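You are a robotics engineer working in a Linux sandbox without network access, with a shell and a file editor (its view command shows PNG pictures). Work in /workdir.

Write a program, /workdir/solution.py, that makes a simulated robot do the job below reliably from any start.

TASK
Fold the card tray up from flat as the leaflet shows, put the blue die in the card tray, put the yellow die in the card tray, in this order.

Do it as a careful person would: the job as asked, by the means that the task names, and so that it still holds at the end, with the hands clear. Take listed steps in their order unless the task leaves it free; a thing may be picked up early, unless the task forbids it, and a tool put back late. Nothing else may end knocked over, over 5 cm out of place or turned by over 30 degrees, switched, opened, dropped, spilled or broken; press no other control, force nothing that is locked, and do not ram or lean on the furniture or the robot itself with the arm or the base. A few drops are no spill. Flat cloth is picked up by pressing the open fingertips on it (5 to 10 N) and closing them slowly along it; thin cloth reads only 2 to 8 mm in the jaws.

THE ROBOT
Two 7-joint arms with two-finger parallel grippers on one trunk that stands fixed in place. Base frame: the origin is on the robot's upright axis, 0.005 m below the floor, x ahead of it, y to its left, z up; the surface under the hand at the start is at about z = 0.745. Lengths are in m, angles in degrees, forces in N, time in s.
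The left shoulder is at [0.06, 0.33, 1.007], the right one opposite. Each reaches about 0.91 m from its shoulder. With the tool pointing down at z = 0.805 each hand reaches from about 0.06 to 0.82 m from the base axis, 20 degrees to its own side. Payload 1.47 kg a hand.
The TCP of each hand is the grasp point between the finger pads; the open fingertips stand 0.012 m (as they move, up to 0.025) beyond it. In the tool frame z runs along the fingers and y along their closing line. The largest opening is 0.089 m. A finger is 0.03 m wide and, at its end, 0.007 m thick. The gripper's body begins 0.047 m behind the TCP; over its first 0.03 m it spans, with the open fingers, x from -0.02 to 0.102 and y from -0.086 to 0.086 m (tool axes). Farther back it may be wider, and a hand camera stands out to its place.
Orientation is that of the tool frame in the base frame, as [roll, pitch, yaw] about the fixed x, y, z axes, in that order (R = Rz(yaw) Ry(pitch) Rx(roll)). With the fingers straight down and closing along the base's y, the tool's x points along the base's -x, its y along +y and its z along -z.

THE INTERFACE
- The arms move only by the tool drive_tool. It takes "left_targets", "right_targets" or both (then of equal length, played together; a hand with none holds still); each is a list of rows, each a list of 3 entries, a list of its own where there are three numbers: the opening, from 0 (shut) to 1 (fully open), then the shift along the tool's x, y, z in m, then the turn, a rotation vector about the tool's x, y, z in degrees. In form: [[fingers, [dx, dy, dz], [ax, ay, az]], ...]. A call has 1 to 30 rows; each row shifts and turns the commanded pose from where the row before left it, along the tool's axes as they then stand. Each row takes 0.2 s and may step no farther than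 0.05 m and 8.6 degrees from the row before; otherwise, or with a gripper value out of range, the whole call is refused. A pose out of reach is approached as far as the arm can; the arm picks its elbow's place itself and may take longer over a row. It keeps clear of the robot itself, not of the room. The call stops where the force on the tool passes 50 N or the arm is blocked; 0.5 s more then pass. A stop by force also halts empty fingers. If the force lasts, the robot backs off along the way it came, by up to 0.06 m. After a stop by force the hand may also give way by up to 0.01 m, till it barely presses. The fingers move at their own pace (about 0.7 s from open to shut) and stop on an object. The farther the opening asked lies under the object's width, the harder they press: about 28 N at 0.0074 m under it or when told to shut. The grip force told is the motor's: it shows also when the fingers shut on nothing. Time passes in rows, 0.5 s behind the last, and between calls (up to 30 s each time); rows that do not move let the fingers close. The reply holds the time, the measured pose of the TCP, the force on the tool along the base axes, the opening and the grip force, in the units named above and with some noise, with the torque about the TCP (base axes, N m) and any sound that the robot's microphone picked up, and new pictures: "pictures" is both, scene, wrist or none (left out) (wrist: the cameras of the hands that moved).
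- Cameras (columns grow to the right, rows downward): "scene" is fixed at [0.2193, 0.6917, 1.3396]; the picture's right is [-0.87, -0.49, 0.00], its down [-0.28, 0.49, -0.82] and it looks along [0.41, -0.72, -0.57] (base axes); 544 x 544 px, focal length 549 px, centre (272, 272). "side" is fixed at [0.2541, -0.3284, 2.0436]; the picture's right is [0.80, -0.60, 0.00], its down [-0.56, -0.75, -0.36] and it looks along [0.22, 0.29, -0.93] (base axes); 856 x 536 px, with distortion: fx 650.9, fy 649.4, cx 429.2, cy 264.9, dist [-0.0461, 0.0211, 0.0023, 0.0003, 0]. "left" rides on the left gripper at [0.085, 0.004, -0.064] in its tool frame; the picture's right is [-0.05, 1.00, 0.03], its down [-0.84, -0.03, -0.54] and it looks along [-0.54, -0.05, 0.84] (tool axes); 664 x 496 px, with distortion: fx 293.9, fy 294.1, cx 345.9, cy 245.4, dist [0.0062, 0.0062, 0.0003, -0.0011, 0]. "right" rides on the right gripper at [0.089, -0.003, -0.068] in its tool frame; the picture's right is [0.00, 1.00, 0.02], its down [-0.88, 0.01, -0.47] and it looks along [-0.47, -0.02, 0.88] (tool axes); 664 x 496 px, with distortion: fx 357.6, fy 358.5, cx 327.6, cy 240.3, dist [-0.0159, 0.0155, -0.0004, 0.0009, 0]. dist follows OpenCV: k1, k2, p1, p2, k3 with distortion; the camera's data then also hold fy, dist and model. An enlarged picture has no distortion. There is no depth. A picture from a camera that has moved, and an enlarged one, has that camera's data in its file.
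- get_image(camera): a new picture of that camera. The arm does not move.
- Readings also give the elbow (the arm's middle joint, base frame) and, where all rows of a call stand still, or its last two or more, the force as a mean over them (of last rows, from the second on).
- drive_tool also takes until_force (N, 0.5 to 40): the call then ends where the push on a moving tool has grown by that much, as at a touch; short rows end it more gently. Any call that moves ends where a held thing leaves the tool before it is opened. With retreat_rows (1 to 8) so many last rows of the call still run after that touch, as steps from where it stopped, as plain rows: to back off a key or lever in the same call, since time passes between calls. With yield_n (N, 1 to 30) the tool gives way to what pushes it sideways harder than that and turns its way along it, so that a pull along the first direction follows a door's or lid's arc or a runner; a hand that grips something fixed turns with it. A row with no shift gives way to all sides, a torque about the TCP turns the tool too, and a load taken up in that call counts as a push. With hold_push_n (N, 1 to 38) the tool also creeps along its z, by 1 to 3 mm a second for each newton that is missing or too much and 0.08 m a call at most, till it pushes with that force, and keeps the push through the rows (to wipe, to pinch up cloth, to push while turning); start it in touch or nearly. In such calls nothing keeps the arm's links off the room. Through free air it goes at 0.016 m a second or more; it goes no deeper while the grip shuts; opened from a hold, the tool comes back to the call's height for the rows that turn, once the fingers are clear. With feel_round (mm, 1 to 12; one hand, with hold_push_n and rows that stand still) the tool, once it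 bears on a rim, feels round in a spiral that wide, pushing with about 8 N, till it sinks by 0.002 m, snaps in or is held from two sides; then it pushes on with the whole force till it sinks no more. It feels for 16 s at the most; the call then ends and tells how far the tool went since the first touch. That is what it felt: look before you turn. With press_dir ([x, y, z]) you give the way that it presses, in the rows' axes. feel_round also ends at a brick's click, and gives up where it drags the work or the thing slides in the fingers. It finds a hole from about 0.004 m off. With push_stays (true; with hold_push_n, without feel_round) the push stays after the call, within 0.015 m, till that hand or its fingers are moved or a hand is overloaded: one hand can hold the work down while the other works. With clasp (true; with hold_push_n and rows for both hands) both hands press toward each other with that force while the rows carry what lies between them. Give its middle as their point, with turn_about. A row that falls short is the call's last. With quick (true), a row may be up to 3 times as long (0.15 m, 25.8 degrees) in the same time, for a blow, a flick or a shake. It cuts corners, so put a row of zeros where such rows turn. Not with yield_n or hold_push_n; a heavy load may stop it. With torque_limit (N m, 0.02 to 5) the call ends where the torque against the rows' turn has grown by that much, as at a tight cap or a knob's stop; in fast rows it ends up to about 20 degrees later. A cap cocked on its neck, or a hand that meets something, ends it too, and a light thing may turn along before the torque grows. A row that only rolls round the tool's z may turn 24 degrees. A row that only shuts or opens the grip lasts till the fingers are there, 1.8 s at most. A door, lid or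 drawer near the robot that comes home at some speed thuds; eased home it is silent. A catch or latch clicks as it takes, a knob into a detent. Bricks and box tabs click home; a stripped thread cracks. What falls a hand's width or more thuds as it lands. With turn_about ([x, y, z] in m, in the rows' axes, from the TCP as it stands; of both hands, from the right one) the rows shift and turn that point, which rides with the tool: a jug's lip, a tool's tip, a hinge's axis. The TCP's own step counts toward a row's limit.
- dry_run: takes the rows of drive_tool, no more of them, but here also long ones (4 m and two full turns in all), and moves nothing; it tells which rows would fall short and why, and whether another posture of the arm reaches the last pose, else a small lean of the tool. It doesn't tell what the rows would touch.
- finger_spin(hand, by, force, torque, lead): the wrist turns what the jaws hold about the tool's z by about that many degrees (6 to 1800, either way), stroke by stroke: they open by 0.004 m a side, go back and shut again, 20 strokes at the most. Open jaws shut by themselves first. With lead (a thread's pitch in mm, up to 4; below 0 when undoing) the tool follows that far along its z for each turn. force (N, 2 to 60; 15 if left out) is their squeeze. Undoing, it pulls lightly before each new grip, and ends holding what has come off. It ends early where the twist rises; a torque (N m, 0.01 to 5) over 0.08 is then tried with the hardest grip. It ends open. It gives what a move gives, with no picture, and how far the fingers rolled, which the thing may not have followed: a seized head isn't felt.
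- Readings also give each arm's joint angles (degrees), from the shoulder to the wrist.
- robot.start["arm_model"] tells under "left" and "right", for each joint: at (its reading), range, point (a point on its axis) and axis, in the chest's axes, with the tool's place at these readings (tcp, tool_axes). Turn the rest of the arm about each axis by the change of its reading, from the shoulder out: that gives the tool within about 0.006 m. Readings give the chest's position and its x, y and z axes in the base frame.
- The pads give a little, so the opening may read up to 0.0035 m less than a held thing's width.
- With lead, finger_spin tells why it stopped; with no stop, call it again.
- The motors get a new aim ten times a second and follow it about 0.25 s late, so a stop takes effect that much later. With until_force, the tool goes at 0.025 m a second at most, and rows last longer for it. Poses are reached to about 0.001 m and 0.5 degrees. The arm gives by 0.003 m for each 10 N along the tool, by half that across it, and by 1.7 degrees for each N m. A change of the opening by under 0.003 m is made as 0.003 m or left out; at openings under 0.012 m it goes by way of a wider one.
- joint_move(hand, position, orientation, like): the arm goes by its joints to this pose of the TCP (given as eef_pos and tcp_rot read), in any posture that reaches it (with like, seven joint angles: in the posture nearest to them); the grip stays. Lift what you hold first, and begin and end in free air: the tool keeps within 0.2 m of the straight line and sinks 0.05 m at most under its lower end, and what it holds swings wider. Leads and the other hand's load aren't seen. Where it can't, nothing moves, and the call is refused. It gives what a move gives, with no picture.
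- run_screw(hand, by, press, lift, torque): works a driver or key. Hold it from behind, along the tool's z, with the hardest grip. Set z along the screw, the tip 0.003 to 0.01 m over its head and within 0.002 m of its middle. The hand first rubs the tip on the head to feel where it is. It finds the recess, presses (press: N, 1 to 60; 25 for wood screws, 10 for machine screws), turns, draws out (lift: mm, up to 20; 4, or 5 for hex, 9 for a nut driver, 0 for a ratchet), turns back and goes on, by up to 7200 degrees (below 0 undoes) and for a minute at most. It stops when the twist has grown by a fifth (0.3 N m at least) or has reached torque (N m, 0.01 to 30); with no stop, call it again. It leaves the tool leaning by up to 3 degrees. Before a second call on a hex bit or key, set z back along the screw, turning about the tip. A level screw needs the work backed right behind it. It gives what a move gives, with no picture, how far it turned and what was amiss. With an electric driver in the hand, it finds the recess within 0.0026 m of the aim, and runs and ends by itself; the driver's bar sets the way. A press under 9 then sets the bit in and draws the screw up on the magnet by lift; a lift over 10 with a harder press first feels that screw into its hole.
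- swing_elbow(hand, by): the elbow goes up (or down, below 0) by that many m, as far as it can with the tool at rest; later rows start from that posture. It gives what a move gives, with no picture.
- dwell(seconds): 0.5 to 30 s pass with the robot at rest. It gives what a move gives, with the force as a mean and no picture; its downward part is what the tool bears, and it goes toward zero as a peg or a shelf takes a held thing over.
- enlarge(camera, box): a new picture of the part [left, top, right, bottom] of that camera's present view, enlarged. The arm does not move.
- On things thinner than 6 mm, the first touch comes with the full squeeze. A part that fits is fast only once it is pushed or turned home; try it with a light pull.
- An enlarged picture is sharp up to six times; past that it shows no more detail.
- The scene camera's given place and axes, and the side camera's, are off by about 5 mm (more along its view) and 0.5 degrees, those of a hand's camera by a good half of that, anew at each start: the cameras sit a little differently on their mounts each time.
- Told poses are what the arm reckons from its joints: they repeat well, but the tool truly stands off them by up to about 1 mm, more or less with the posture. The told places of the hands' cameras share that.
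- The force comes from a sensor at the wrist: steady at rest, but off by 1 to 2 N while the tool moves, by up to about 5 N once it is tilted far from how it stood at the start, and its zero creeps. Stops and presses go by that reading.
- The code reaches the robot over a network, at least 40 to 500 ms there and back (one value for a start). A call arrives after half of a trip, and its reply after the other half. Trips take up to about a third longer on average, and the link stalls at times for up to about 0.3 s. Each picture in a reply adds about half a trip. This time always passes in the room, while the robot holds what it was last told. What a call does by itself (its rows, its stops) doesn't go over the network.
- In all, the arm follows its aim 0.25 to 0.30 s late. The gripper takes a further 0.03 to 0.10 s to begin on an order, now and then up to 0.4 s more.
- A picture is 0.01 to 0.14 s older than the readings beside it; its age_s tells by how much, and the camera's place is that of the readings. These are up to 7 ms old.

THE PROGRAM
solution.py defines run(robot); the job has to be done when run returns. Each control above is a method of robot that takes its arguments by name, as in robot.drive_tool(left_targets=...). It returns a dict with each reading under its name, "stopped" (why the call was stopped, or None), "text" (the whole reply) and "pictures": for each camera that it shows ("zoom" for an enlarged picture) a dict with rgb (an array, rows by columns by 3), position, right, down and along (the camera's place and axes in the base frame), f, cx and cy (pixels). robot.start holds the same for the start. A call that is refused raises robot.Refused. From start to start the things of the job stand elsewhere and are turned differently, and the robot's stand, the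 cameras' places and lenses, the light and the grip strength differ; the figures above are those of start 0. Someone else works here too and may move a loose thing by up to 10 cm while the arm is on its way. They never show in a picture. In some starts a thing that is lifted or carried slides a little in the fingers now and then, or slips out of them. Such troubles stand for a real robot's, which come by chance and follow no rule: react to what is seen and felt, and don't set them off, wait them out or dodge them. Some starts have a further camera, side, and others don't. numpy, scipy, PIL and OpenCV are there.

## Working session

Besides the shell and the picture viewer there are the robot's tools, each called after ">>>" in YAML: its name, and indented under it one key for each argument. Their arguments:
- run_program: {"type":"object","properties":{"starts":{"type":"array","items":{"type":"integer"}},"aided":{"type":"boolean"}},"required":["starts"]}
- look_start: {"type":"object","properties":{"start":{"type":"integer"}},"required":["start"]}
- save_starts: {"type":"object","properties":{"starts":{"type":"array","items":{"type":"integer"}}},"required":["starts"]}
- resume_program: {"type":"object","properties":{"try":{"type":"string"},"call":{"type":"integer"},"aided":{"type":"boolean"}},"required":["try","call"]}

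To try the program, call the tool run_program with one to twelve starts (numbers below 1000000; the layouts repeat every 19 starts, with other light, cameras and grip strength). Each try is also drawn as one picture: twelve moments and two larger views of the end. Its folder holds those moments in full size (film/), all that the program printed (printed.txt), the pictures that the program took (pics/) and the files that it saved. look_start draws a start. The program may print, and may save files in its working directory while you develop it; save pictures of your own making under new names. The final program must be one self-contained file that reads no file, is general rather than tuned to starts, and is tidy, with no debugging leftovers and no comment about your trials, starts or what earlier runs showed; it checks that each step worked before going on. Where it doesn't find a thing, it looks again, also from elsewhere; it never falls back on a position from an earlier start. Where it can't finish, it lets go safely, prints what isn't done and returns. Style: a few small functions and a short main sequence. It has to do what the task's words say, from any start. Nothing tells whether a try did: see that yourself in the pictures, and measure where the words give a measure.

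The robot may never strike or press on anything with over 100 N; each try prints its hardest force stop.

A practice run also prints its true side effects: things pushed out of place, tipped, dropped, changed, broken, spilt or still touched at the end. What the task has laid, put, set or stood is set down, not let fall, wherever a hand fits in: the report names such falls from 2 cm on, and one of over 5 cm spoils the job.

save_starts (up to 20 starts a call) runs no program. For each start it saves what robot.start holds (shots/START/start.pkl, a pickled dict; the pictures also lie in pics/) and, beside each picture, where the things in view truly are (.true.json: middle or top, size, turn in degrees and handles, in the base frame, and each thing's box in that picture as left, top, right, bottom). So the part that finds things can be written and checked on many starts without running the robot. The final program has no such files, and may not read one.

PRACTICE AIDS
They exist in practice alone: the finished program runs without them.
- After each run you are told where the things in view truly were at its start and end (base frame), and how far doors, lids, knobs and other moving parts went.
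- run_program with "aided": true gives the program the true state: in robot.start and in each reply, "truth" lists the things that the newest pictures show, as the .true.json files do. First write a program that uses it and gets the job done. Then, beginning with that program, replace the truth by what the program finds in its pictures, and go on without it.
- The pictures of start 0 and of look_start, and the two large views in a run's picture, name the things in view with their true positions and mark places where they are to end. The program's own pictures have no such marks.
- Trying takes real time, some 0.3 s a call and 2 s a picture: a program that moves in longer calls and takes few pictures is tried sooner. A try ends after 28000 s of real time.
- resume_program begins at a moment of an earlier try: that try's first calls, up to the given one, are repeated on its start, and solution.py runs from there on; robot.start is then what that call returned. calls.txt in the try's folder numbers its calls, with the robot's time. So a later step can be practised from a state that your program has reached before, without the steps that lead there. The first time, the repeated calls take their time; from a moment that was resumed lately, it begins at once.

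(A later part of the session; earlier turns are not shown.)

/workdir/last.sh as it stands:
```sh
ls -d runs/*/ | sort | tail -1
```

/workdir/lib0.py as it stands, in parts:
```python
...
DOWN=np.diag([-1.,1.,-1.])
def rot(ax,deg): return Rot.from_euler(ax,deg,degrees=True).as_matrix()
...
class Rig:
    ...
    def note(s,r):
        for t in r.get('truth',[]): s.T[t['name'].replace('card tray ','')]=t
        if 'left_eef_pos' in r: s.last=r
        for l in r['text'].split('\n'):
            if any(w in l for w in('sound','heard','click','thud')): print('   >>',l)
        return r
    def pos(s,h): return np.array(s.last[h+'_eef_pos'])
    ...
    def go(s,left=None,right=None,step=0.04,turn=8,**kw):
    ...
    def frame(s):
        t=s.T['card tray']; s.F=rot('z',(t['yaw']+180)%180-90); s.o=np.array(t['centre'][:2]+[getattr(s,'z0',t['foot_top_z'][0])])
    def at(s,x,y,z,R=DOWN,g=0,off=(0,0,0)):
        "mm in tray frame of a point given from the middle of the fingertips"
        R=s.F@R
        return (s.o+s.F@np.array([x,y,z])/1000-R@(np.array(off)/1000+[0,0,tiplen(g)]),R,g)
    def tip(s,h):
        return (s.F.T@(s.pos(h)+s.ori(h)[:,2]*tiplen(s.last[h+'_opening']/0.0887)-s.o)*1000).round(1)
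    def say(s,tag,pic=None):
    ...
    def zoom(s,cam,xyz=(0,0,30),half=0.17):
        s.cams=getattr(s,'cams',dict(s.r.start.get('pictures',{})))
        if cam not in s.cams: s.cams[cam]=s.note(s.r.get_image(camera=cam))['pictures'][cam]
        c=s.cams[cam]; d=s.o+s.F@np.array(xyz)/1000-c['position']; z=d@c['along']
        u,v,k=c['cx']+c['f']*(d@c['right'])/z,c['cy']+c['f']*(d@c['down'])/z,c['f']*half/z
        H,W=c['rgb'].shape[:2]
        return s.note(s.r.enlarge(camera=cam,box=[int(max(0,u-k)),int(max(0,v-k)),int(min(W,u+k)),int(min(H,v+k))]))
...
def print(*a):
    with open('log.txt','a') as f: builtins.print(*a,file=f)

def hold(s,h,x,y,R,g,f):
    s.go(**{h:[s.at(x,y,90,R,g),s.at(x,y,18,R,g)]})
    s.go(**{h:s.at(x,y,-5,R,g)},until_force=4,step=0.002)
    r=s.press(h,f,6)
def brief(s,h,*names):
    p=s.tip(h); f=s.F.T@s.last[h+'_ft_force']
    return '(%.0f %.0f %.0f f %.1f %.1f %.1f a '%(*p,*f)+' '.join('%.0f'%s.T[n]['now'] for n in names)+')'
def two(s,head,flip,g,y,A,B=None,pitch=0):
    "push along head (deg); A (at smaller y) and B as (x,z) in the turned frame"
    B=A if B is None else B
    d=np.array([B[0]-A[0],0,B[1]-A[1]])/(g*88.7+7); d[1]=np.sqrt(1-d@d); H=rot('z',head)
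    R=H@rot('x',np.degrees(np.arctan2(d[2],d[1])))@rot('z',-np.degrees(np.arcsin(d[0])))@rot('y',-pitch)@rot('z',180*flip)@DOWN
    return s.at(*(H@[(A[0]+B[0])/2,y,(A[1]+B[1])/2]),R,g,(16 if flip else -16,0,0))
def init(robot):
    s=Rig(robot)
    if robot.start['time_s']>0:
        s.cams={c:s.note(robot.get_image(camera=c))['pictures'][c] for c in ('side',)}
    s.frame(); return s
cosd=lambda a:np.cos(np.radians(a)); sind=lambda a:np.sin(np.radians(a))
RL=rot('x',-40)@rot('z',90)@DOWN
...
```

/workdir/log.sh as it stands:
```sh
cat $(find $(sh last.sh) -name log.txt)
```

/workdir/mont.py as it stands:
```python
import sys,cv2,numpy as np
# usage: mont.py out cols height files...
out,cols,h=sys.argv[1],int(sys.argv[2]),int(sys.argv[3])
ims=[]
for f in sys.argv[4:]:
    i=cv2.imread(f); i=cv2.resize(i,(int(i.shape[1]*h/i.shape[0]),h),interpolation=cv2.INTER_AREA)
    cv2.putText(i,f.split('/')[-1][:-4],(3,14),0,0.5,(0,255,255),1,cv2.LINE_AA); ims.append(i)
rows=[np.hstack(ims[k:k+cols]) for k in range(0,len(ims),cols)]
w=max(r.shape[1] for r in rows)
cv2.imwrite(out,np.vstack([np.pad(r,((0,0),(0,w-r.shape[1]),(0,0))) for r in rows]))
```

>>> resume_program:
  try: "runs/013_start3"
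  call: 8
  aided: true

```text
start 3: the program ran to its end; ended at 208 s after 43 calls; force stops 0; side effects: card tray is still touched; picture: runs/015_start3/film.png
truly, at the start (base frame, m): card tray middle [0.494, 0.032, 0.738], turned -88.0 degrees; blue die middle [0.572, 0.286, 0.749], turned 62.0 degrees; card tray inside top [0.498, 0.032, 0.739], turned -88.0 degrees; yellow die middle [0.551, -0.357, 0.747], turned -157.0 degrees; card tray left inner wall middle [0.488, 0.216, 0.738], turned to 0.0 degrees (shut 90.0, open 0.0); card tray left wall top middle [0.489, 0.187, 0.738], turned to 0.0 degrees (shut 90.0, open 0.0); card tray left outer wall middle [0.49, 0.157, 0.738], turned to 0.0 degrees (shut 90.0, open 0.0); card tray left front ear middle [0.403, 0.151, 0.738], turned to 0.0 degrees (shut 90.0, open 0.0); card tray left back ear middle [0.577, 0.157, 0.738], turned to 0.0 degrees (shut 90.0, open 0.0); card tray right inner wall middle [0.5, -0.152, 0.738], turned to 0.0 degrees (shut 90.0, open 0.0); card tray right front ear middle [0.412, -0.093, 0.738], turned to 0.0 degrees (shut 90.0, open 0.0); card tray right wall top middle [0.499, -0.123, 0.738], turned to 0.0 degrees (shut 90.0, open 0.0); card tray right outer wall middle [0.498, -0.093, 0.738], turned to 0.0 degrees (shut 90.0, open 0.0); card tray right back ear middle [0.585, -0.087, 0.738], turned to 0.0 degrees (shut 90.0, open 0.0); card tray front wall middle [0.406, 0.029, 0.738], turned to 0.0 degrees (shut 90.0, open 0.0); card tray back wall middle [0.582, 0.035, 0.738], turned to 0.0 degrees (shut 90.0, open 0.0)
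truly, at the end (base frame, m): card tray middle [0.486, 0.026, 0.738], turned -93.0 degrees; blue die middle [0.572, 0.286, 0.749], turned 62.0 degrees; card tray inside top [0.49, 0.026, 0.739], turned -93.0 degrees; yellow die middle [0.551, -0.357, 0.747], turned -157.0 degrees; card tray back wall middle [0.544, 0.023, 0.764], turned to 95.8 degrees (shut 90.0, open 0.0); card tray left outer wall middle [0.491, 0.151, 0.738], turned to 0.0 degrees (shut 90.0, open 0.0); card tray left front ear middle [0.405, 0.152, 0.738], turned to 0.0 degrees (shut 90.0, open 0.0); card tray left wall top middle [0.493, 0.181, 0.738], turned to -0.0 degrees (shut 90.0, open 0.0); card tray front wall middle [0.398, 0.03, 0.738], turned to 0.1 degrees (shut 90.0, open 0.0); card tray right back ear middle [0.558, -0.092, 0.765], turned to -43.5 degrees (shut 90.0, open 0.0); card tray left inner wall middle [0.494, 0.21, 0.738], turned to -0.0 degrees (shut 90.0, open 0.0); card tray left back ear middle [0.568, 0.137, 0.765], turned to -43.5 degrees (shut 90.0, open 0.0); card tray right outer wall middle [0.48, -0.099, 0.738], turned to -0.0 degrees (shut 90.0, open 0.0); card tray right wall top middle [0.479, -0.129, 0.738], turned to -0.0 degrees (shut 90.0, open 0.0); card tray right inner wall middle [0.477, -0.158, 0.738], turned to 0.0 degrees (shut 90.0, open 0.0); card tray right front ear middle [0.394, -0.092, 0.738], turned to -0.0 degrees (shut 90.0, open 0.0)
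truly, parts that move: card tray left inner wall turns from 90 (shut) to 0 (open) degrees: 0 at the start, 0 to 0 on the way, -0 at the end; card tray left wall top turns from 90 (shut) to 0 (open) degrees: 0 at the start, 0 to 0 on the way, -0 at the end; card tray left outer wall turns from 90 (shut) to 0 (open) degrees: 0 at the start, 0 to 0 on the way, 0 at the end; card tray left front ear turns from 90 (shut) to 0 (open) degrees: 0 at the start, 0 to 0 on the way, 0 at the end; card tray left back ear turns from 90 (shut) to 0 (open) degrees: 0 at the start, -76 to 0 on the way, -43.5 at the end; card tray right inner wall turns from 90 (shut) to 0 (open) degrees: 0 at the start, 0 to 0 on the way, 0 at the end; card tray right front ear turns from 90 (shut) to 0 (open) degrees: 0 at the start, 0 to 0 on the way, -0 at the end; card tray right wall top turns from 90 (shut) to 0 (open) degrees: 0 at the start, 0 to 0 on the way, -0 at the end
```

```bash
cd /workdir; sh log.sh
```

```text
 |L -12.7,69.7,12.6 f -4.5,2.4,27.6 |R 83.1,-21.6,44.6 f 4.2,-1.0,1.7 |FB 0 85 l:e 0 0 w 0 0 0 r:e 0 0 w 0 0 0 | 0,0,2 -90 0
120 0 (56 -26 36 f 5.0 -1.3 -0.1 a 119) (112 -23 27 f 0.2 -0.2 -0.2 a 61)
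120 0 (56 -24 37 f 4.3 -0.1 0.4 a 120) (112 -24 26 f 0.3 0.2 -0.5 a 64)
120 10 (56 -24 36 f 4.9 0.8 -0.5 a 120) (56 -25 36 f 3.9 0.0 -0.1 a 121) (113 -24 27 f 0.2 0.0 -0.4 a 71)
120 30 (55 -24 37 f 4.0 1.1 -0.3 a 120) (56 -25 37 f 3.2 -0.2 0.5 a 120) (112 -24 27 f 0.2 0.0 -0.4 a 71)
150 0 (45 -23 28 f 7.2 0.8 6.9 a 139) (112 -24 27 f 0.4 -0.2 -1.1 a 77)
165 0 (42 -21 24 f 6.8 1.8 15.9 a 146) (116 -25 30 f 0.1 -0.1 -0.4 a 82)
178 0 (43 -22 21 f 2.0 -2.6 25.0 a 148) (116 -25 30 f 0.1 0.3 -0.3 a 85)
178 20 (41 -22 19 f 0.8 -2.1 22.4 a 152) (39 -23 15 f 0.7 -1.1 17.0 a 160) (115 -26 29 f 0.2 0.0 -0.3 a 96)
30 |L -38.8,67.6,12.8 f -2.1,1.3,27.8 |R 97.8,-25.7,32.6 f 0.2,0.1,-0.6 |FB 0 96 l:e 0 -44 w 0 0 0 r:e 0 -44 w 0 0 0 | -2,-4,2 -93 0
60 |L -38.5,68.0,12.7 f -1.7,1.1,27.3 |R 97.8,-25.7,32.6 f 0.3,0.2,-0.8 |FB 0 96 l:e 0 -44 w 0 0 0 r:e 0 -44 w 0 0 0 | -2,-4,2 -93 0
```

```bash
cd /workdir
cat > e5.py <<'E'
def step(s,h,name,head,flip,y,edge,F,g=0.45,aside=1,up=7,bias=3.5,st=0.004,pitch=-1.5):
    def P(A,B=None):
        B=B or A
        return two(s,head,flip,g,y,*((B,A) if aside>0 else (A,B)),pitch=pitch)
    n=s.F@rot('z',head)[:,0]; push=lambda:-n@s.last[h+'_ft_force']
    x=edge-5
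    s.go(**{h:[P((x-3,25)),P((x,4),(x-bias,6))]}); f0=push()
    s.go(**{h:P((x,-4),(x-bias,-2))},until_force=2,step=0.001)
    z=(s.p[h]-P((x,0),(x-bias,2))[0])[2]*1000-0.8
    x=edge+F*0.7
    for k in range(3):
        s.go(**{h:P((x,z),(x-bias,z+2.5))},step=0.004)
        f=push()-f0
        if f>F-2: break
        x+=(F-f)*0.7
    x+=(F-f)*0.7
    s.go(**{h:[P((x+1,z+up+2),(x+1-bias,z+2.5)),P((x+1.5,z+up+2),(x+1.5,z+2.5)),P((x+1.5-bias,z+up+2),(x+2,z+4)),P((x+2-bias,z+up+3),(x+2.5,z+7))]},step=st)
    o='[z%.1f k%d x%.1f f%.1f>%.1f a%.1f]'%(z,k,x-edge,f,push()-f0,s.T[name]['now'])
    s.go(**{h:P((edge-8,10))})
    return o
def run(robot):
    s=init(robot); s.say('','scene')
    s.go(left=s.at(0,80,100,RL,0.6),right=s.at(-150,-100,100,DOWN,0.5)); s.say('','left')
    for name,head,sg in (('back wall',180,-1),('front wall',0,1)):
      for kw in (dict(F=9),dict(F=7),dict(F=9,g=0.3,up=6,bias=3),dict(F=9,st=0.002)):
        s.frame(); hold(s,'left',20*sg,45,RL,0.6,28); o=[]
        s.go(right=s.at(-140*sg,-100,80,DOWN,0.5))
        for k in range(3):
            s.frame(); o.append(step(s,'right',name,head,head!=0,-10*sg,-114,aside=sg,**kw))
        print(name,kw,*o)
        s.go(left=s.at(0,80,100,RL,0.6),right=s.at(-140*sg,-100,80,DOWN,0.5))
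    s.say('end')
E
cat lib0.py e5.py > solution.py
```

```text
(no output)
```

>>> run_program:
  starts: [3,11]
  aided: true

```text
start 3: the program ran to its end; ended at 264 s after 171 calls; force stops 0; side effects: none; picture: runs/016_start3/film.png
truly, at the start (base frame, m): card tray middle [0.494, 0.032, 0.738], turned -88.0 degrees; blue die middle [0.572, 0.286, 0.749], turned 62.0 degrees; card tray inside top [0.498, 0.032, 0.739], turned -88.0 degrees; yellow die middle [0.551, -0.357, 0.747], turned -157.0 degrees; card tray left inner wall middle [0.488, 0.216, 0.738], turned to 0.0 degrees (shut 90.0, open 0.0); card tray left wall top middle [0.489, 0.187, 0.738], turned to 0.0 degrees (shut 90.0, open 0.0); card tray left outer wall middle [0.49, 0.157, 0.738], turned to 0.0 degrees (shut 90.0, open 0.0); card tray left front ear middle [0.403, 0.151, 0.738], turned to 0.0 degrees (shut 90.0, open 0.0); card tray left back ear middle [0.577, 0.157, 0.738], turned to 0.0 degrees (shut 90.0, open 0.0); card tray right inner wall middle [0.5, -0.152, 0.738], turned to 0.0 degrees (shut 90.0, open 0.0); card tray right front ear middle [0.412, -0.093, 0.738], turned to 0.0 degrees (shut 90.0, open 0.0); card tray right wall top middle [0.499, -0.123, 0.738], turned to 0.0 degrees (shut 90.0, open 0.0); card tray right outer wall middle [0.498, -0.093, 0.738], turned to 0.0 degrees (shut 90.0, open 0.0); card tray right back ear middle [0.585, -0.087, 0.738], turned to 0.0 degrees (shut 90.0, open 0.0); card tray front wall middle [0.406, 0.029, 0.738], turned to 0.0 degrees (shut 90.0, open 0.0); card tray back wall middle [0.582, 0.035, 0.738], turned to 0.0 degrees (shut 90.0, open 0.0)
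truly, at the end (base frame, m): card tray middle [0.51, 0.03, 0.738], turned -85.0 degrees; blue die middle [0.572, 0.286, 0.749], turned 62.0 degrees; card tray inside top [0.514, 0.03, 0.739], turned -85.0 degrees; yellow die middle [0.551, -0.357, 0.747], turned -157.0 degrees; card tray right front ear middle [0.434, -0.099, 0.738], turned to 0.0 degrees (shut 90.0, open 0.0); card tray left outer wall middle [0.499, 0.155, 0.738], turned to 0.0 degrees (shut 90.0, open 0.0); card tray left wall top middle [0.496, 0.184, 0.738], turned to -0.0 degrees (shut 90.0, open 0.0); card tray left back ear middle [0.586, 0.159, 0.738], turned to 0.0 degrees (shut 90.0, open 0.0); card tray left inner wall middle [0.494, 0.214, 0.738], turned to -0.0 degrees (shut 90.0, open 0.0); card tray left front ear middle [0.413, 0.144, 0.738], turned to 0.0 degrees (shut 90.0, open 0.0); card tray front wall middle [0.422, 0.022, 0.738], turned to 0.0 degrees (shut 90.0, open 0.0); card tray back wall middle [0.598, 0.038, 0.738], turned to 0.0 degrees (shut 90.0, open 0.0); card tray right outer wall middle [0.521, -0.094, 0.738], turned to 0.0 degrees (shut 90.0, open 0.0); card tray right wall top middle [0.523, -0.124, 0.738], turned to -0.0 degrees (shut 90.0, open 0.0); card tray right inner wall middle [0.526, -0.153, 0.738], turned to -0.0 degrees (shut 90.0, open 0.0); card tray right back ear middle [0.607, -0.084, 0.738], turned to 0.1 degrees (shut 90.0, open 0.0)
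truly, parts that move: card tray left inner wall turns from 90 (shut) to 0 (open) degrees: 0 at the start, 0 to 0 on the way, -0 at the end; card tray left wall top turns from 90 (shut) to 0 (open) degrees: 0 at the start, 0 to 0 on the way, -0 at the end; card tray left outer wall turns from 90 (shut) to 0 (open) degrees: 0 at the start, 0 to 0.1 on the way, 0 at the end; card tray left front ear turns from 90 (shut) to 0 (open) degrees: 0 at the start, 0 to 0 on the way, 0 at the end; card tray left back ear turns from 90 (shut) to 0 (open) degrees: 0 at the start, 0 to 0 on the way, 0 at the end; card tray right inner wall turns from 90 (shut) to 0 (open) degrees: 0 at the start, 0 to 0 on the way, -0 at the end; card tray right front ear turns from 90 (shut) to 0 (open) degrees: 0 at the start, 0 to 0 on the way, 0 at the end; card tray right wall top turns from 90 (shut) to 0 (open) degrees: 0 at the start, 0 to 0 on the way, -0 at the end

start 11: the program ran to its end; ended at 251 s after 173 calls; force stops 0; side effects: none; picture: runs/016_start11/film.png
truly, at the start (base frame, m): card tray middle [0.471, 0.021, 0.732], turned -85.0 degrees; blue die middle [0.525, 0.319, 0.743], turned 15.0 degrees; card tray inside top [0.475, 0.021, 0.734], turned -85.0 degrees; yellow die middle [0.472, -0.291, 0.743], turned 148.0 degrees; card tray left wall top middle [0.459, 0.175, 0.732], turned to 0.0 degrees (shut 90.0, open 0.0); card tray left outer wall middle [0.461, 0.145, 0.732], turned to 0.0 degrees (shut 90.0, open 0.0); card tray left inner wall middle [0.456, 0.204, 0.732], turned to 0.0 degrees (shut 90.0, open 0.0); card tray left front ear middle [0.375, 0.135, 0.732], turned to 0.0 degrees (shut 90.0, open 0.0); card tray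 left back ear middle [0.548, 0.149, 0.732], turned to 0.0 degrees (shut 90.0, open 0.0); card tray right inner wall middle [0.486, -0.163, 0.732], turned to 0.0 degrees (shut 90.0, open 0.0); card tray front wall middle [0.383, 0.014, 0.732], turned to 0.0 degrees (shut 90.0, open 0.0); card tray right wall top middle [0.484, -0.134, 0.732], turned to 0.0 degrees (shut 90.0, open 0.0); card tray right front ear middle [0.394, -0.108, 0.732], turned to 0.0 degrees (shut 90.0, open 0.0); card tray right outer wall middle [0.481, -0.104, 0.732], turned to 0.0 degrees (shut 90.0, open 0.0); card tray back wall middle [0.559, 0.028, 0.732], turned to 0.0 degrees (shut 90.0, open 0.0); card tray right back ear middle [0.567, -0.094, 0.732], turned to 0.0 degrees (shut 90.0, open 0.0)
truly, at the end (base frame, m): card tray middle [0.492, 0.016, 0.732], turned -83.0 degrees; blue die middle [0.525, 0.319, 0.743], turned 15.0 degrees; card tray inside top [0.496, 0.017, 0.734], turned -83.0 degrees; yellow die middle [0.472, -0.291, 0.743], turned 148.0 degrees; card tray right front ear middle [0.422, -0.116, 0.732], turned to 0.0 degrees (shut 90.0, open 0.0); card tray left outer wall middle [0.476, 0.14, 0.732], turned to 0.0 degrees (shut 90.0, open 0.0); card tray left wall top middle [0.473, 0.17, 0.732], turned to -0.0 degrees (shut 90.0, open 0.0); card tray left back ear middle [0.563, 0.148, 0.732], turned to 0.0 degrees (shut 90.0, open 0.0); card tray left inner wall middle [0.469, 0.199, 0.732], turned to -0.0 degrees (shut 90.0, open 0.0); card tray left front ear middle [0.391, 0.126, 0.732], turned to 0.0 degrees (shut 90.0, open 0.0); card tray front wall middle [0.405, 0.005, 0.732], turned to 0.0 degrees (shut 90.0, open 0.0); card tray back wall middle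 [0.58, 0.027, 0.732], turned to 0.0 degrees (shut 90.0, open 0.0); card tray right outer wall middle [0.508, -0.108, 0.732], turned to 0.0 degrees (shut 90.0, open 0.0); card tray right wall top middle [0.512, -0.138, 0.732], turned to -0.0 degrees (shut 90.0, open 0.0); card tray right inner wall middle [0.516, -0.167, 0.732], turned to -0.0 degrees (shut 90.0, open 0.0); card tray right back ear middle [0.594, -0.094, 0.732], turned to 0.1 degrees (shut 90.0, open 0.0)
truly, parts that move: card tray left wall top turns from 90 (shut) to 0 (open) degrees: 0 at the start, 0 to 0 on the way, -0 at the end; card tray left outer wall turns from 90 (shut) to 0 (open) degrees: 0 at the start, 0 to 0.1 on the way, 0 at the end; card tray left inner wall turns from 90 (shut) to 0 (open) degrees: 0 at the start, 0 to 0 on the way, -0 at the end; card tray left front ear turns from 90 (shut) to 0 (open) degrees: 0 at the start, 0 to 0 on the way, 0 at the end; card tray left back ear turns from 90 (shut) to 0 (open) degrees: 0 at the start, 0 to 0 on the way, 0 at the end; card tray right inner wall turns from 90 (shut) to 0 (open) degrees: 0 at the start, 0 to 0 on the way, -0 at the end; card tray front wall turns from 90 (shut) to 0 (open) degrees: 0 at the start, 0 to 9.3 on the way, 0 at the end; card tray right wall top turns from 90 (shut) to 0 (open) degrees: 0 at the start, 0 to 0 on the way, -0 at the end
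```

```bash
cd /workdir; echo 'for d in $(ls -d runs/*/ | sort | tail -${1:-1}); do echo $d; cat $(find $d -name log.txt); done' > log.sh; sh log.sh 2 | grep -v '|L'
```

```text
runs/016_start11/
back wall {'F': 9} [z-0.8 k0 x5.8 f9.7>7.8 a11.7] [z-0.3 k0 x6.1 f9.2>7.9 a13.2] [z-0.7 k0 x6.5 f8.7>7.7 a12.8]
back wall {'F': 7} [z-0.4 k0 x5.8 f5.7>6.8 a12.8] [z-0.8 k0 x4.0 f8.3>7.2 a12.0] [z-0.7 k0 x4.4 f7.7>6.3 a11.7]
back wall {'F': 9, 'g': 0.3, 'up': 6, 'bias': 3} [z-0.7 k0 x6.6 f8.6>7.3 a11.8] [z0.0 k0 x6.7 f8.4>8.6 a12.6] [z-0.5 k0 x5.8 f9.8>7.7 a12.5]
back wall {'F': 9, 'st': 0.002} [z-1.0 k1 x8.0 f8.7>8.5 a13.0] [z-0.5 k0 x5.9 f9.6>7.7 a12.7] [z-0.6 k0 x7.2 f7.6>7.1 a12.4]
front wall {'F': 9} [z-0.8 k1 x9.3 f7.7>4.7 a6.9] [z-0.8 k0 x6.0 f9.4>5.8 a7.3] [z-1.0 k0 x6.5 f8.8>6.2 a8.4]
front wall {'F': 7} [z-0.6 k0 x5.1 f6.7>4.3 a3.4] [z-0.8 k0 x5.0 f6.9>4.4 a3.7] [z-0.9 k0 x4.9 f7.0>4.7 a6.7]
front wall {'F': 9, 'g': 0.3, 'up': 6, 'bias': 3} [z-0.6 k0 x7.5 f7.3>4.1 a6.4] [z-0.8 k0 x5.3 f10.4>4.7 a6.9] [z-0.7 k0 x6.6 f8.6>5.7 a7.1]
front wall {'F': 9, 'st': 0.002} [z-1.1 k0 x7.4 f7.5>4.7 a8.7] [z-0.7 k0 x5.8 f9.7>5.2 a8.8] [z-0.4 k0 x6.7 f8.4>5.9 a9.3]
runs/016_start3/
back wall {'F': 9} [z-0.4 k0 x7.2 f7.7>6.7 a12.0] [z-0.4 k0 x6.1 f9.3>6.2 a11.6] [z-0.5 k0 x6.2 f9.1>8.5 a11.7]
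back wall {'F': 7} [z-0.7 k0 x5.8 f5.7>7.1 a11.3] [z-0.7 k0 x4.7 f7.2>7.0 a7.3] [z-0.5 k0 x4.2 f8.0>6.6 a12.0]
back wall {'F': 9, 'g': 0.3, 'up': 6, 'bias': 3} [z-0.5 k0 x7.4 f7.4>7.7 a11.3] [z-0.1 k0 x6.6 f8.5>8.0 a11.7] [z-0.5 k0 x5.5 f10.2>9.1 a13.0]
back wall {'F': 9, 'st': 0.002} [z-0.6 k0 x7.0 f8.0>7.4 a12.1] [z-0.5 k0 x6.7 f8.4>7.8 a12.5] [z-0.5 k0 x6.6 f8.5>7.7 a12.2]
front wall {'F': 9} [z-0.5 k0 x7.4 f7.4>3.9 a8.6] [z-0.6 k0 x6.6 f8.6>5.7 a8.9] [z-0.5 k0 x6.0 f9.5>7.0 a9.2]
front wall {'F': 7} [z-0.7 k0 x4.8 f7.1>5.1 a4.4] [z-0.3 k0 x4.1 f8.2>5.8 a8.9] [z-0.6 k0 x3.9 f8.4>5.0 a7.7]
front wall {'F': 9, 'g': 0.3, 'up': 6, 'bias': 3} [z-0.4 k0 x7.4 f7.4>5.2 a4.1] [z-0.6 k0 x5.9 f9.6>5.8 a7.6] [z-0.6 k0 x6.6 f8.5>6.7 a7.6]
front wall {'F': 9, 'st': 0.002} [z-0.3 k0 x6.4 f8.8>4.5 a9.1] [z-0.3 k0 x5.0 f10.9>6.3 a8.5] [z-0.6 k0 x5.3 f10.4>6.6 a8.4]
```

```bash
cd /workdir
cat > e6.py <<'E'
RH={'left':rot('x',-30)@rot('z',90)@DOWN,'right':rot('x',30)@rot('z',-90)@DOWN}
SG={'left':1,'right':-1}; OT={'left':'right','right':'left'}
def park(s,h): 
    s.go(**{h:(s.p[h]+[0,0,max(0,0.12-s.tip(h)[2]/1000)],s.R[h],s.g[h])})
    s.go(**{h:s.at(0,170*SG[h],140,RH[h],0.4)})
def pin(s,h,x,y,f=28):
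    s.frame(); hold(s,h,x,y*SG[h],RH[h],0.4,f); s.frame()
def step(s,h,P,n,edge,F,name,up=7,bias=3.5):
    push=lambda:-n@s.last[h+'_ft_force']
    x=edge-5
    s.go(**{h:[P((x-3,90)),P((x-3,25)),P((x,4),(x-bias,6))]}); f0=push()
    s.go(**{h:P((x,-4),(x-bias,-2))},until_force=2,step=0.001)
    z=(s.p[h]-P((x,0),(x-bias,2))[0])[2]*1000-0.8
    x=edge+F*0.7
    for k in range(3):
        s.go(**{h:P((x,z),(x-bias,z+2.5))},step=0.004)
        f=push()-f0; x+=(F-f)*0.7
        if f>F*0.75: break
    s.go(**{h:P((x+1,z+up+2),(x+1-bias,z+2.5))},step=0.003)
    f2=push()-f0; x+=1+(F-f2)*0.7; dz=(s.p[h]-s.pos(h))[2]*1000; z+=dz; a=s.T[name]['now']
    s.go(**{h:[P((x,z+up+2),(x-bias,z+2.5)),P((x+.5,z+up+2),(x+.5,z+2.5)),P((x+.5-bias,z+up+2),(x+1,z+4)),P((x+1-bias,z+up+3),(x+1.5,z+7))]},step=0.003)
    print(name,'[z%.1f k%d x%.1f f%.1f>%.1f dz%.1f a%.1f f%.1f a%.1f]'%(z,k,x-edge,f,f2,dz,a,push()-f0,s.T[name]['now']),s.tip(h))
    return x-edge
def wall(s,name,sg):
    head=0 if sg>0 else 180
    def P(A,B=None,y=-10):
        B=B or A
        return two(s,head,sg<0,0.45,y*sg,*((B,A) if sg>0 else (A,B)),pitch=-1.5)
    pre=step(s,'right',P,s.F[:,0]*sg,-114,9,name); path=[]
    for a,y in ((20,-10),(35,-10),(50,-12),(65,-20),(80,-30)):
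        x,z=-61.5-(52-pre)*cosd(a),min(42,-3+52*sind(a)); path.append(P((x-3,z+2),(x,z),y))
    s.go(right=path,step=0.006); o=[brief(s,'right',name)]; s.frame()
    arc=lambda b:P((-61.5-40*cosd(b),1.5+40*sind(b)),y=-35)
    s.go(right=[arc(b) for b in (100,115,133)],step=0.008); o.append(brief(s,'right',name))
    s.note(s.r.dwell(seconds=10)); o.append(brief(s,'right',name))
    s.go(right=[arc(110),P((-70,42),y=-35),P((-90,60),y=-35),P((-90,90),y=-60)],step=0.012); print(*o,brief(s,'right',name))
def ears(s,h):
    sg=SG[h]; R=rot('x',-10*sg)@rot('z',90*sg)@DOWN
    for sx,name in ((-1,h+' front ear'),(1,h+' back ear')):
        s.frame(); w='front wall' if sx<0 else 'back wall'
        def E(a,r=36,z=12):
            x=65-r*sind(a)+cosd(a)*1.5; y=95+r*cosd(a)+sind(a)*1.5
            return s.at(sx*(x+9*np.clip(3*cosd(a),-1,1)),sg*(y+16*np.clip(3*sind(a),0,1)),z,R,0.03)
        s.go(**{h:[s.at(sx*105,sg*128,90,R,0.03),s.at(sx*105,sg*128,12,R,0.03)]}); o=[name]
        for aa in ((0,30),(60,90),(120,150)):
            s.go(**{h:[E(a) for a in aa]},step=0.008); o.append(brief(s,h,name,w))
        s.note(s.r.dwell(seconds=5)); o.append(brief(s,h,name,w))
        s.go(**{h:[E(120),E(90),E(60),E(60,z=90)]},step=0.015); print(*o,brief(s,h,name,w))
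def outer(s,h):
    s.frame(); sg=SG[h]; N=[h+' outer wall',h+' wall top',h+' inner wall']
    def P(A,B=None,pitch=-1.5): return two(s,-90*sg,1,0.62,0,A,B,pitch=pitch)
    pre=step(s,h,P,-sg*s.F[:,1],-212,4,N[0],up=10); o=[]
    for x,z,p in ((-206,22,0),(-196,42,10),(-175,62,25),(-145,72,35),(-115,62,35),(-97,48,35)):
        s.go(**{h:P((x,z),pitch=p)},step=0.008); o.append(brief(s,h,*N))
    s.note(s.r.dwell(seconds=8)); o.append(brief(s,h,*N)); s.say('up'); s.zoom('scene')
    s.go(**{h:[P((-150,40),pitch=35),P((-200,60),pitch=35)]},step=0.015); print(*o,brief(s,h,*N))
def run(robot):
    s=init(robot); s.say('','scene')
    s.go(left=s.at(0,80,100,RH['left'],0.4),right=s.at(-50,-100,100,DOWN,0.45)); s.say('','left right')
    pin(s,'left',-15,45); wall(s,'back wall',-1)
    pin(s,'left',15,45); wall(s,'front wall',1)
    pin(s,'left',0,75); park(s,'right'); ears(s,'right'); park(s,'right'); park(s,'left'); s.say('ears'); s.zoom('scene')
    pin(s,'right',0,42); ears(s,'left'); outer(s,'left'); park(s,'left'); park(s,'right')
    pin(s,'left',0,42); outer(s,'right'); park(s,'right'); s.say('end','left'); s.zoom('scene')
E
cat lib0.py e6.py > solution.py
```

```text
(no output)
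```

>>> run_program:
  starts: [3]
  aided: true

```text
start 3: the program ran to its end; ended at 242 s after 110 calls; force stops 4, the hardest at 60 N; side effects: card tray is still touched; picture: runs/017_start3/film.png
truly, at the start (base frame, m): card tray middle [0.494, 0.032, 0.738], turned -88.0 degrees; blue die middle [0.572, 0.286, 0.749], turned 62.0 degrees; card tray inside top [0.498, 0.032, 0.739], turned -88.0 degrees; yellow die middle [0.551, -0.357, 0.747], turned -157.0 degrees; card tray left inner wall middle [0.488, 0.216, 0.738], turned to 0.0 degrees (shut 90.0, open 0.0); card tray left wall top middle [0.489, 0.187, 0.738], turned to 0.0 degrees (shut 90.0, open 0.0); card tray left outer wall middle [0.49, 0.157, 0.738], turned to 0.0 degrees (shut 90.0, open 0.0); card tray left front ear middle [0.403, 0.151, 0.738], turned to 0.0 degrees (shut 90.0, open 0.0); card tray left back ear middle [0.577, 0.157, 0.738], turned to 0.0 degrees (shut 90.0, open 0.0); card tray right inner wall middle [0.5, -0.152, 0.738], turned to 0.0 degrees (shut 90.0, open 0.0); card tray right front ear middle [0.412, -0.093, 0.738], turned to 0.0 degrees (shut 90.0, open 0.0); card tray right wall top middle [0.499, -0.123, 0.738], turned to 0.0 degrees (shut 90.0, open 0.0); card tray right outer wall middle [0.498, -0.093, 0.738], turned to 0.0 degrees (shut 90.0, open 0.0); card tray right back ear middle [0.585, -0.087, 0.738], turned to 0.0 degrees (shut 90.0, open 0.0); card tray front wall middle [0.406, 0.029, 0.738], turned to 0.0 degrees (shut 90.0, open 0.0); card tray back wall middle [0.582, 0.035, 0.738], turned to 0.0 degrees (shut 90.0, open 0.0)
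truly, at the end (base frame, m): card tray middle [0.494, 0.031, 0.738], turned -83.0 degrees; blue die middle [0.572, 0.286, 0.749], turned 62.0 degrees; card tray inside top [0.498, 0.031, 0.739], turned -83.0 degrees; yellow die middle [0.551, -0.357, 0.747], turned -157.0 degrees; card tray left back ear middle [0.526, 0.133, 0.77], turned to 84.3 degrees (shut 90.0, open 0.0); card tray left outer wall middle [0.48, 0.145, 0.759], turned to 51.1 degrees (shut 90.0, open 0.0); card tray left wall top middle [0.478, 0.164, 0.782], turned to 3.3 degrees (shut 90.0, open 0.0); card tray back wall middle [0.564, 0.04, 0.763], turned to 71.6 degrees (shut 90.0, open 0.0); card tray right inner wall middle [0.512, -0.115, 0.808], turned to 1.3 degrees (shut 90.0, open 0.0); card tray left inner wall middle [0.476, 0.18, 0.806], turned to 1.2 degrees (shut 90.0, open 0.0); card tray front wall middle [0.407, 0.02, 0.738], turned to 0.0 degrees (shut 90.0, open 0.0); card tray left front ear middle [0.394, 0.142, 0.738], turned to 0.0 degrees (shut 90.0, open 0.0); card tray right wall top middle [0.511, -0.101, 0.782], turned to 9.0 degrees (shut 90.0, open 0.0); card tray right outer wall middle [0.508, -0.083, 0.759], turned to 51.6 degrees (shut 90.0, open 0.0); card tray right back ear middle [0.55, -0.059, 0.77], turned to 86.7 degrees (shut 90.0, open 0.0); card tray right front ear middle [0.423, -0.101, 0.738], turned to 0.0 degrees (shut 90.0, open 0.0)
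truly, parts that move: card tray left inner wall turns from 90 (shut) to 0 (open) degrees: 0 at the start, 0 to 12.1 on the way, 1.2 at the end; card tray left wall top turns from 90 (shut) to 0 (open) degrees: 0 at the start, 0 to 16.5 on the way, 3.3 at the end; card tray left outer wall turns from 90 (shut) to 0 (open) degrees: 0 at the start, 0 to 91.1 on the way, 51.1 at the end; card tray left front ear turns from 90 (shut) to 0 (open) degrees: 0 at the start, 0 to 0 on the way, 0 at the end; card tray left back ear turns from 90 (shut) to 0 (open) degrees: 0 at the start, 0 to 145.2 on the way, 84.3 at the end; card tray right inner wall turns from 90 (shut) to 0 (open) degrees: 0 at the start, 0 to 12.5 on the way, 1.3 at the end; card tray right front ear turns from 90 (shut) to 0 (open) degrees: 0 at the start, 0 to 0 on the way, 0 at the end; card tray right wall top turns from 90 (shut) to 0 (open) degrees: 0 at the start, 0 to 23.9 on the way, 9 at the end
```

```bash
cd /workdir; sh log.sh | tail -n +4; python3 mont.py pics/a.png 4 400 $(sh last.sh)/pics/*zoom*.png
```

```text
back wall [z-2.0 k0 x8.9 f7.3>8.4 dz-1.4 a9.3 f7.8 a11.8] [127.6 -15.5   7.3]
(90 -30 45 f 4.4 2.0 0.4 a 73) (54 -35 35 f 2.3 1.2 3.5 a 126) (53 -35 35 f 1.6 0.8 3.5 a 128) (107 -60 90 f 0.1 -0.2 -0.4 a 75)
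   stopped: stopped in row 6 (left hand): the force on the tool passed its limit at 59 N (the readings are from after the stop) (hand on the other arm); the commanded pose 
   stopped: stopped in row 25 (right hand): the force on the tool passed its limit at 52 N (the readings are from after the stop) (hand on the other arm); the commanded pos
front wall [z90.9 k2 x72.7 f-15.4>-8.5 dz2.0 a0.0 f-4.5 a0.0] [-55.1 -16.8  97.5]
   stopped: stopped in row 10 (right hand): the force on the tool passed its limit at 60 N (the readings are from after the stop) (hand on the other arm); the commanded pos
(-52 -8 78 f -0.2 -0.5 -0.5 a 0) (-49 -37 32 f 0.0 0.0 -0.3 a 0) (-49 -38 32 f 0.0 0.2 -0.3 a 0) (-105 -60 91 f 0.2 0.1 -0.6 a 0)
   stopped: stopped in row 5 (left hand): the force on the tool passed its limit at 50 N (the readings are from after the stop); the commanded pose is now the measured one
right front ear (-57 -144 15 f -0.2 -0.4 -0.3 a 0 0) (-29 -114 14 f 0.1 -0.4 -0.6 a 0 0) (-36 -81 13 f 0.2 -0.0 -0.6 a 0 0) (-36 -82 13 f 0.1 -0.1 -0.6 a 0 0) (-43 -130 92 f 0.2 -0.0 -0.5 a 0 0)
right back ear (57 -145 15 f 0.9 0.1 -0.5 a 24 88) (29 -114 14 f 0.2 -1.0 -0.4 a 88 81) (37 -82 13 f -0.6 -0.4 -0.2 a 149 72) (37 -83 13 f -0.5 -0.2 0.2 a 148 72) (44 -130 92 f 0.2 -0.1 -0.8 a 87 72)
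ears |L -0.3,170.8,140.4 f 0.3,0.2,0.1 |R 0.3,-169.1,142.3 f 0.3,-0.3,-0.8 |FB 0 72 l:e 0 0 w 0 0 0 r:e 0 87 w 0 0 0 | -0,-1,2 -83 0
left front ear (-58 143 13 f 0.3 -0.0 0.4 a 0 0) (-30 112 13 f 0.1 -0.0 0.4 a 0 0) (-37 81 12 f 0.0 0.0 0.3 a 0 0) (-37 81 12 f 0.3 -0.0 0.4 a 0 0) (-44 131 91 f 0.3 0.5 0.3 a 0 0)
left back ear (56 143 12 f 1.1 0.4 0.5 a 28 86) (28 112 13 f 0.7 0.7 0.3 a 88 81) (36 81 13 f -0.2 0.7 0.4 a 145 72) (36 81 13 f -0.0 0.6 0.2 a 145 72) (42 130 91 f 0.2 -0.0 -0.1 a 84 72)
left outer wall [z0.9 k0 x3.9 f3.0>4.9 dz0.6 a3.5 f4.6 a4.6] [  1.1 227.4   9.8]
up |L 0.2,111.2,38.6 f 0.8,2.2,-0.8 |R 3.4,-43.9,9.7 f -6.7,-3.8,28.1 |FB 0 72 l:e 0 92 w 91 3 1 r:e 0 87 w 0 0 0 | 1,-0,2 -83 0
(0 223 21 f 1.0 1.7 0.1 a 9 7 6) (0 212 39 f 0.6 0.7 -0.5 a 16 11 10) (0 190 56 f 0.1 1.7 0.3 a 27 16 12) (-0 159 63 f 1.1 1.4 0.0 a 50 11 6) (0 128 53 f 0.2 1.8 1.2 a 74 7 2) (-0 111 38 f 0.2 2.5 -0.5 a 91 3 1) (0 111 39 f 0.8 2.2 -0.8 a 91 3 1) (0 214 50 f 0.7 -0.3 0.1 a 51 3 1)
right outer wall [z0.3 k1 x4.3 f4.3>4.2 dz0.7 a3.5 f5.4 a4.5] [  -0.6 -227.9   10.6]
up |L 2.2,42.1,10.6 f -3.7,5.4,27.3 |R 1.8,-110.1,45.6 f -1.7,-2.2,10.6 |FB 0 72 l:e 0 84 w 51 3 1 r:e 0 94 w 92 9 1 | 0,0,2 -83 0
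(1 -223 22 f -0.3 -2.6 -0.7 a 9 6 6) (1 -213 39 f -0.0 -3.3 -0.3 a 14 13 12) (1 -189 56 f -0.3 -2.0 -0.6 a 23 24 12) (1 -159 63 f 0.0 -2.3 -0.6 a 47 18 7) (0 -129 53 f 0.5 -1.8 0.1 a 73 12 2) (2 -110 46 f -1.6 -2.4 10.8 a 91 9 1) (2 -110 46 f -1.7 -2.2 10.6 a 92 9 1) (1 -213 50 f 0.0 0.0 -0.7 a 52 9 1)
end |L 2.2,41.9,10.6 f -3.5,4.6,26.9 |R 1.2,-170.8,138.9 f -0.1,-0.3,-1.2 |FB 0 72 l:e 0 84 w 51 3 1 r:e 0 87 w 52 9 1 | 0,0,2 -83 0
```

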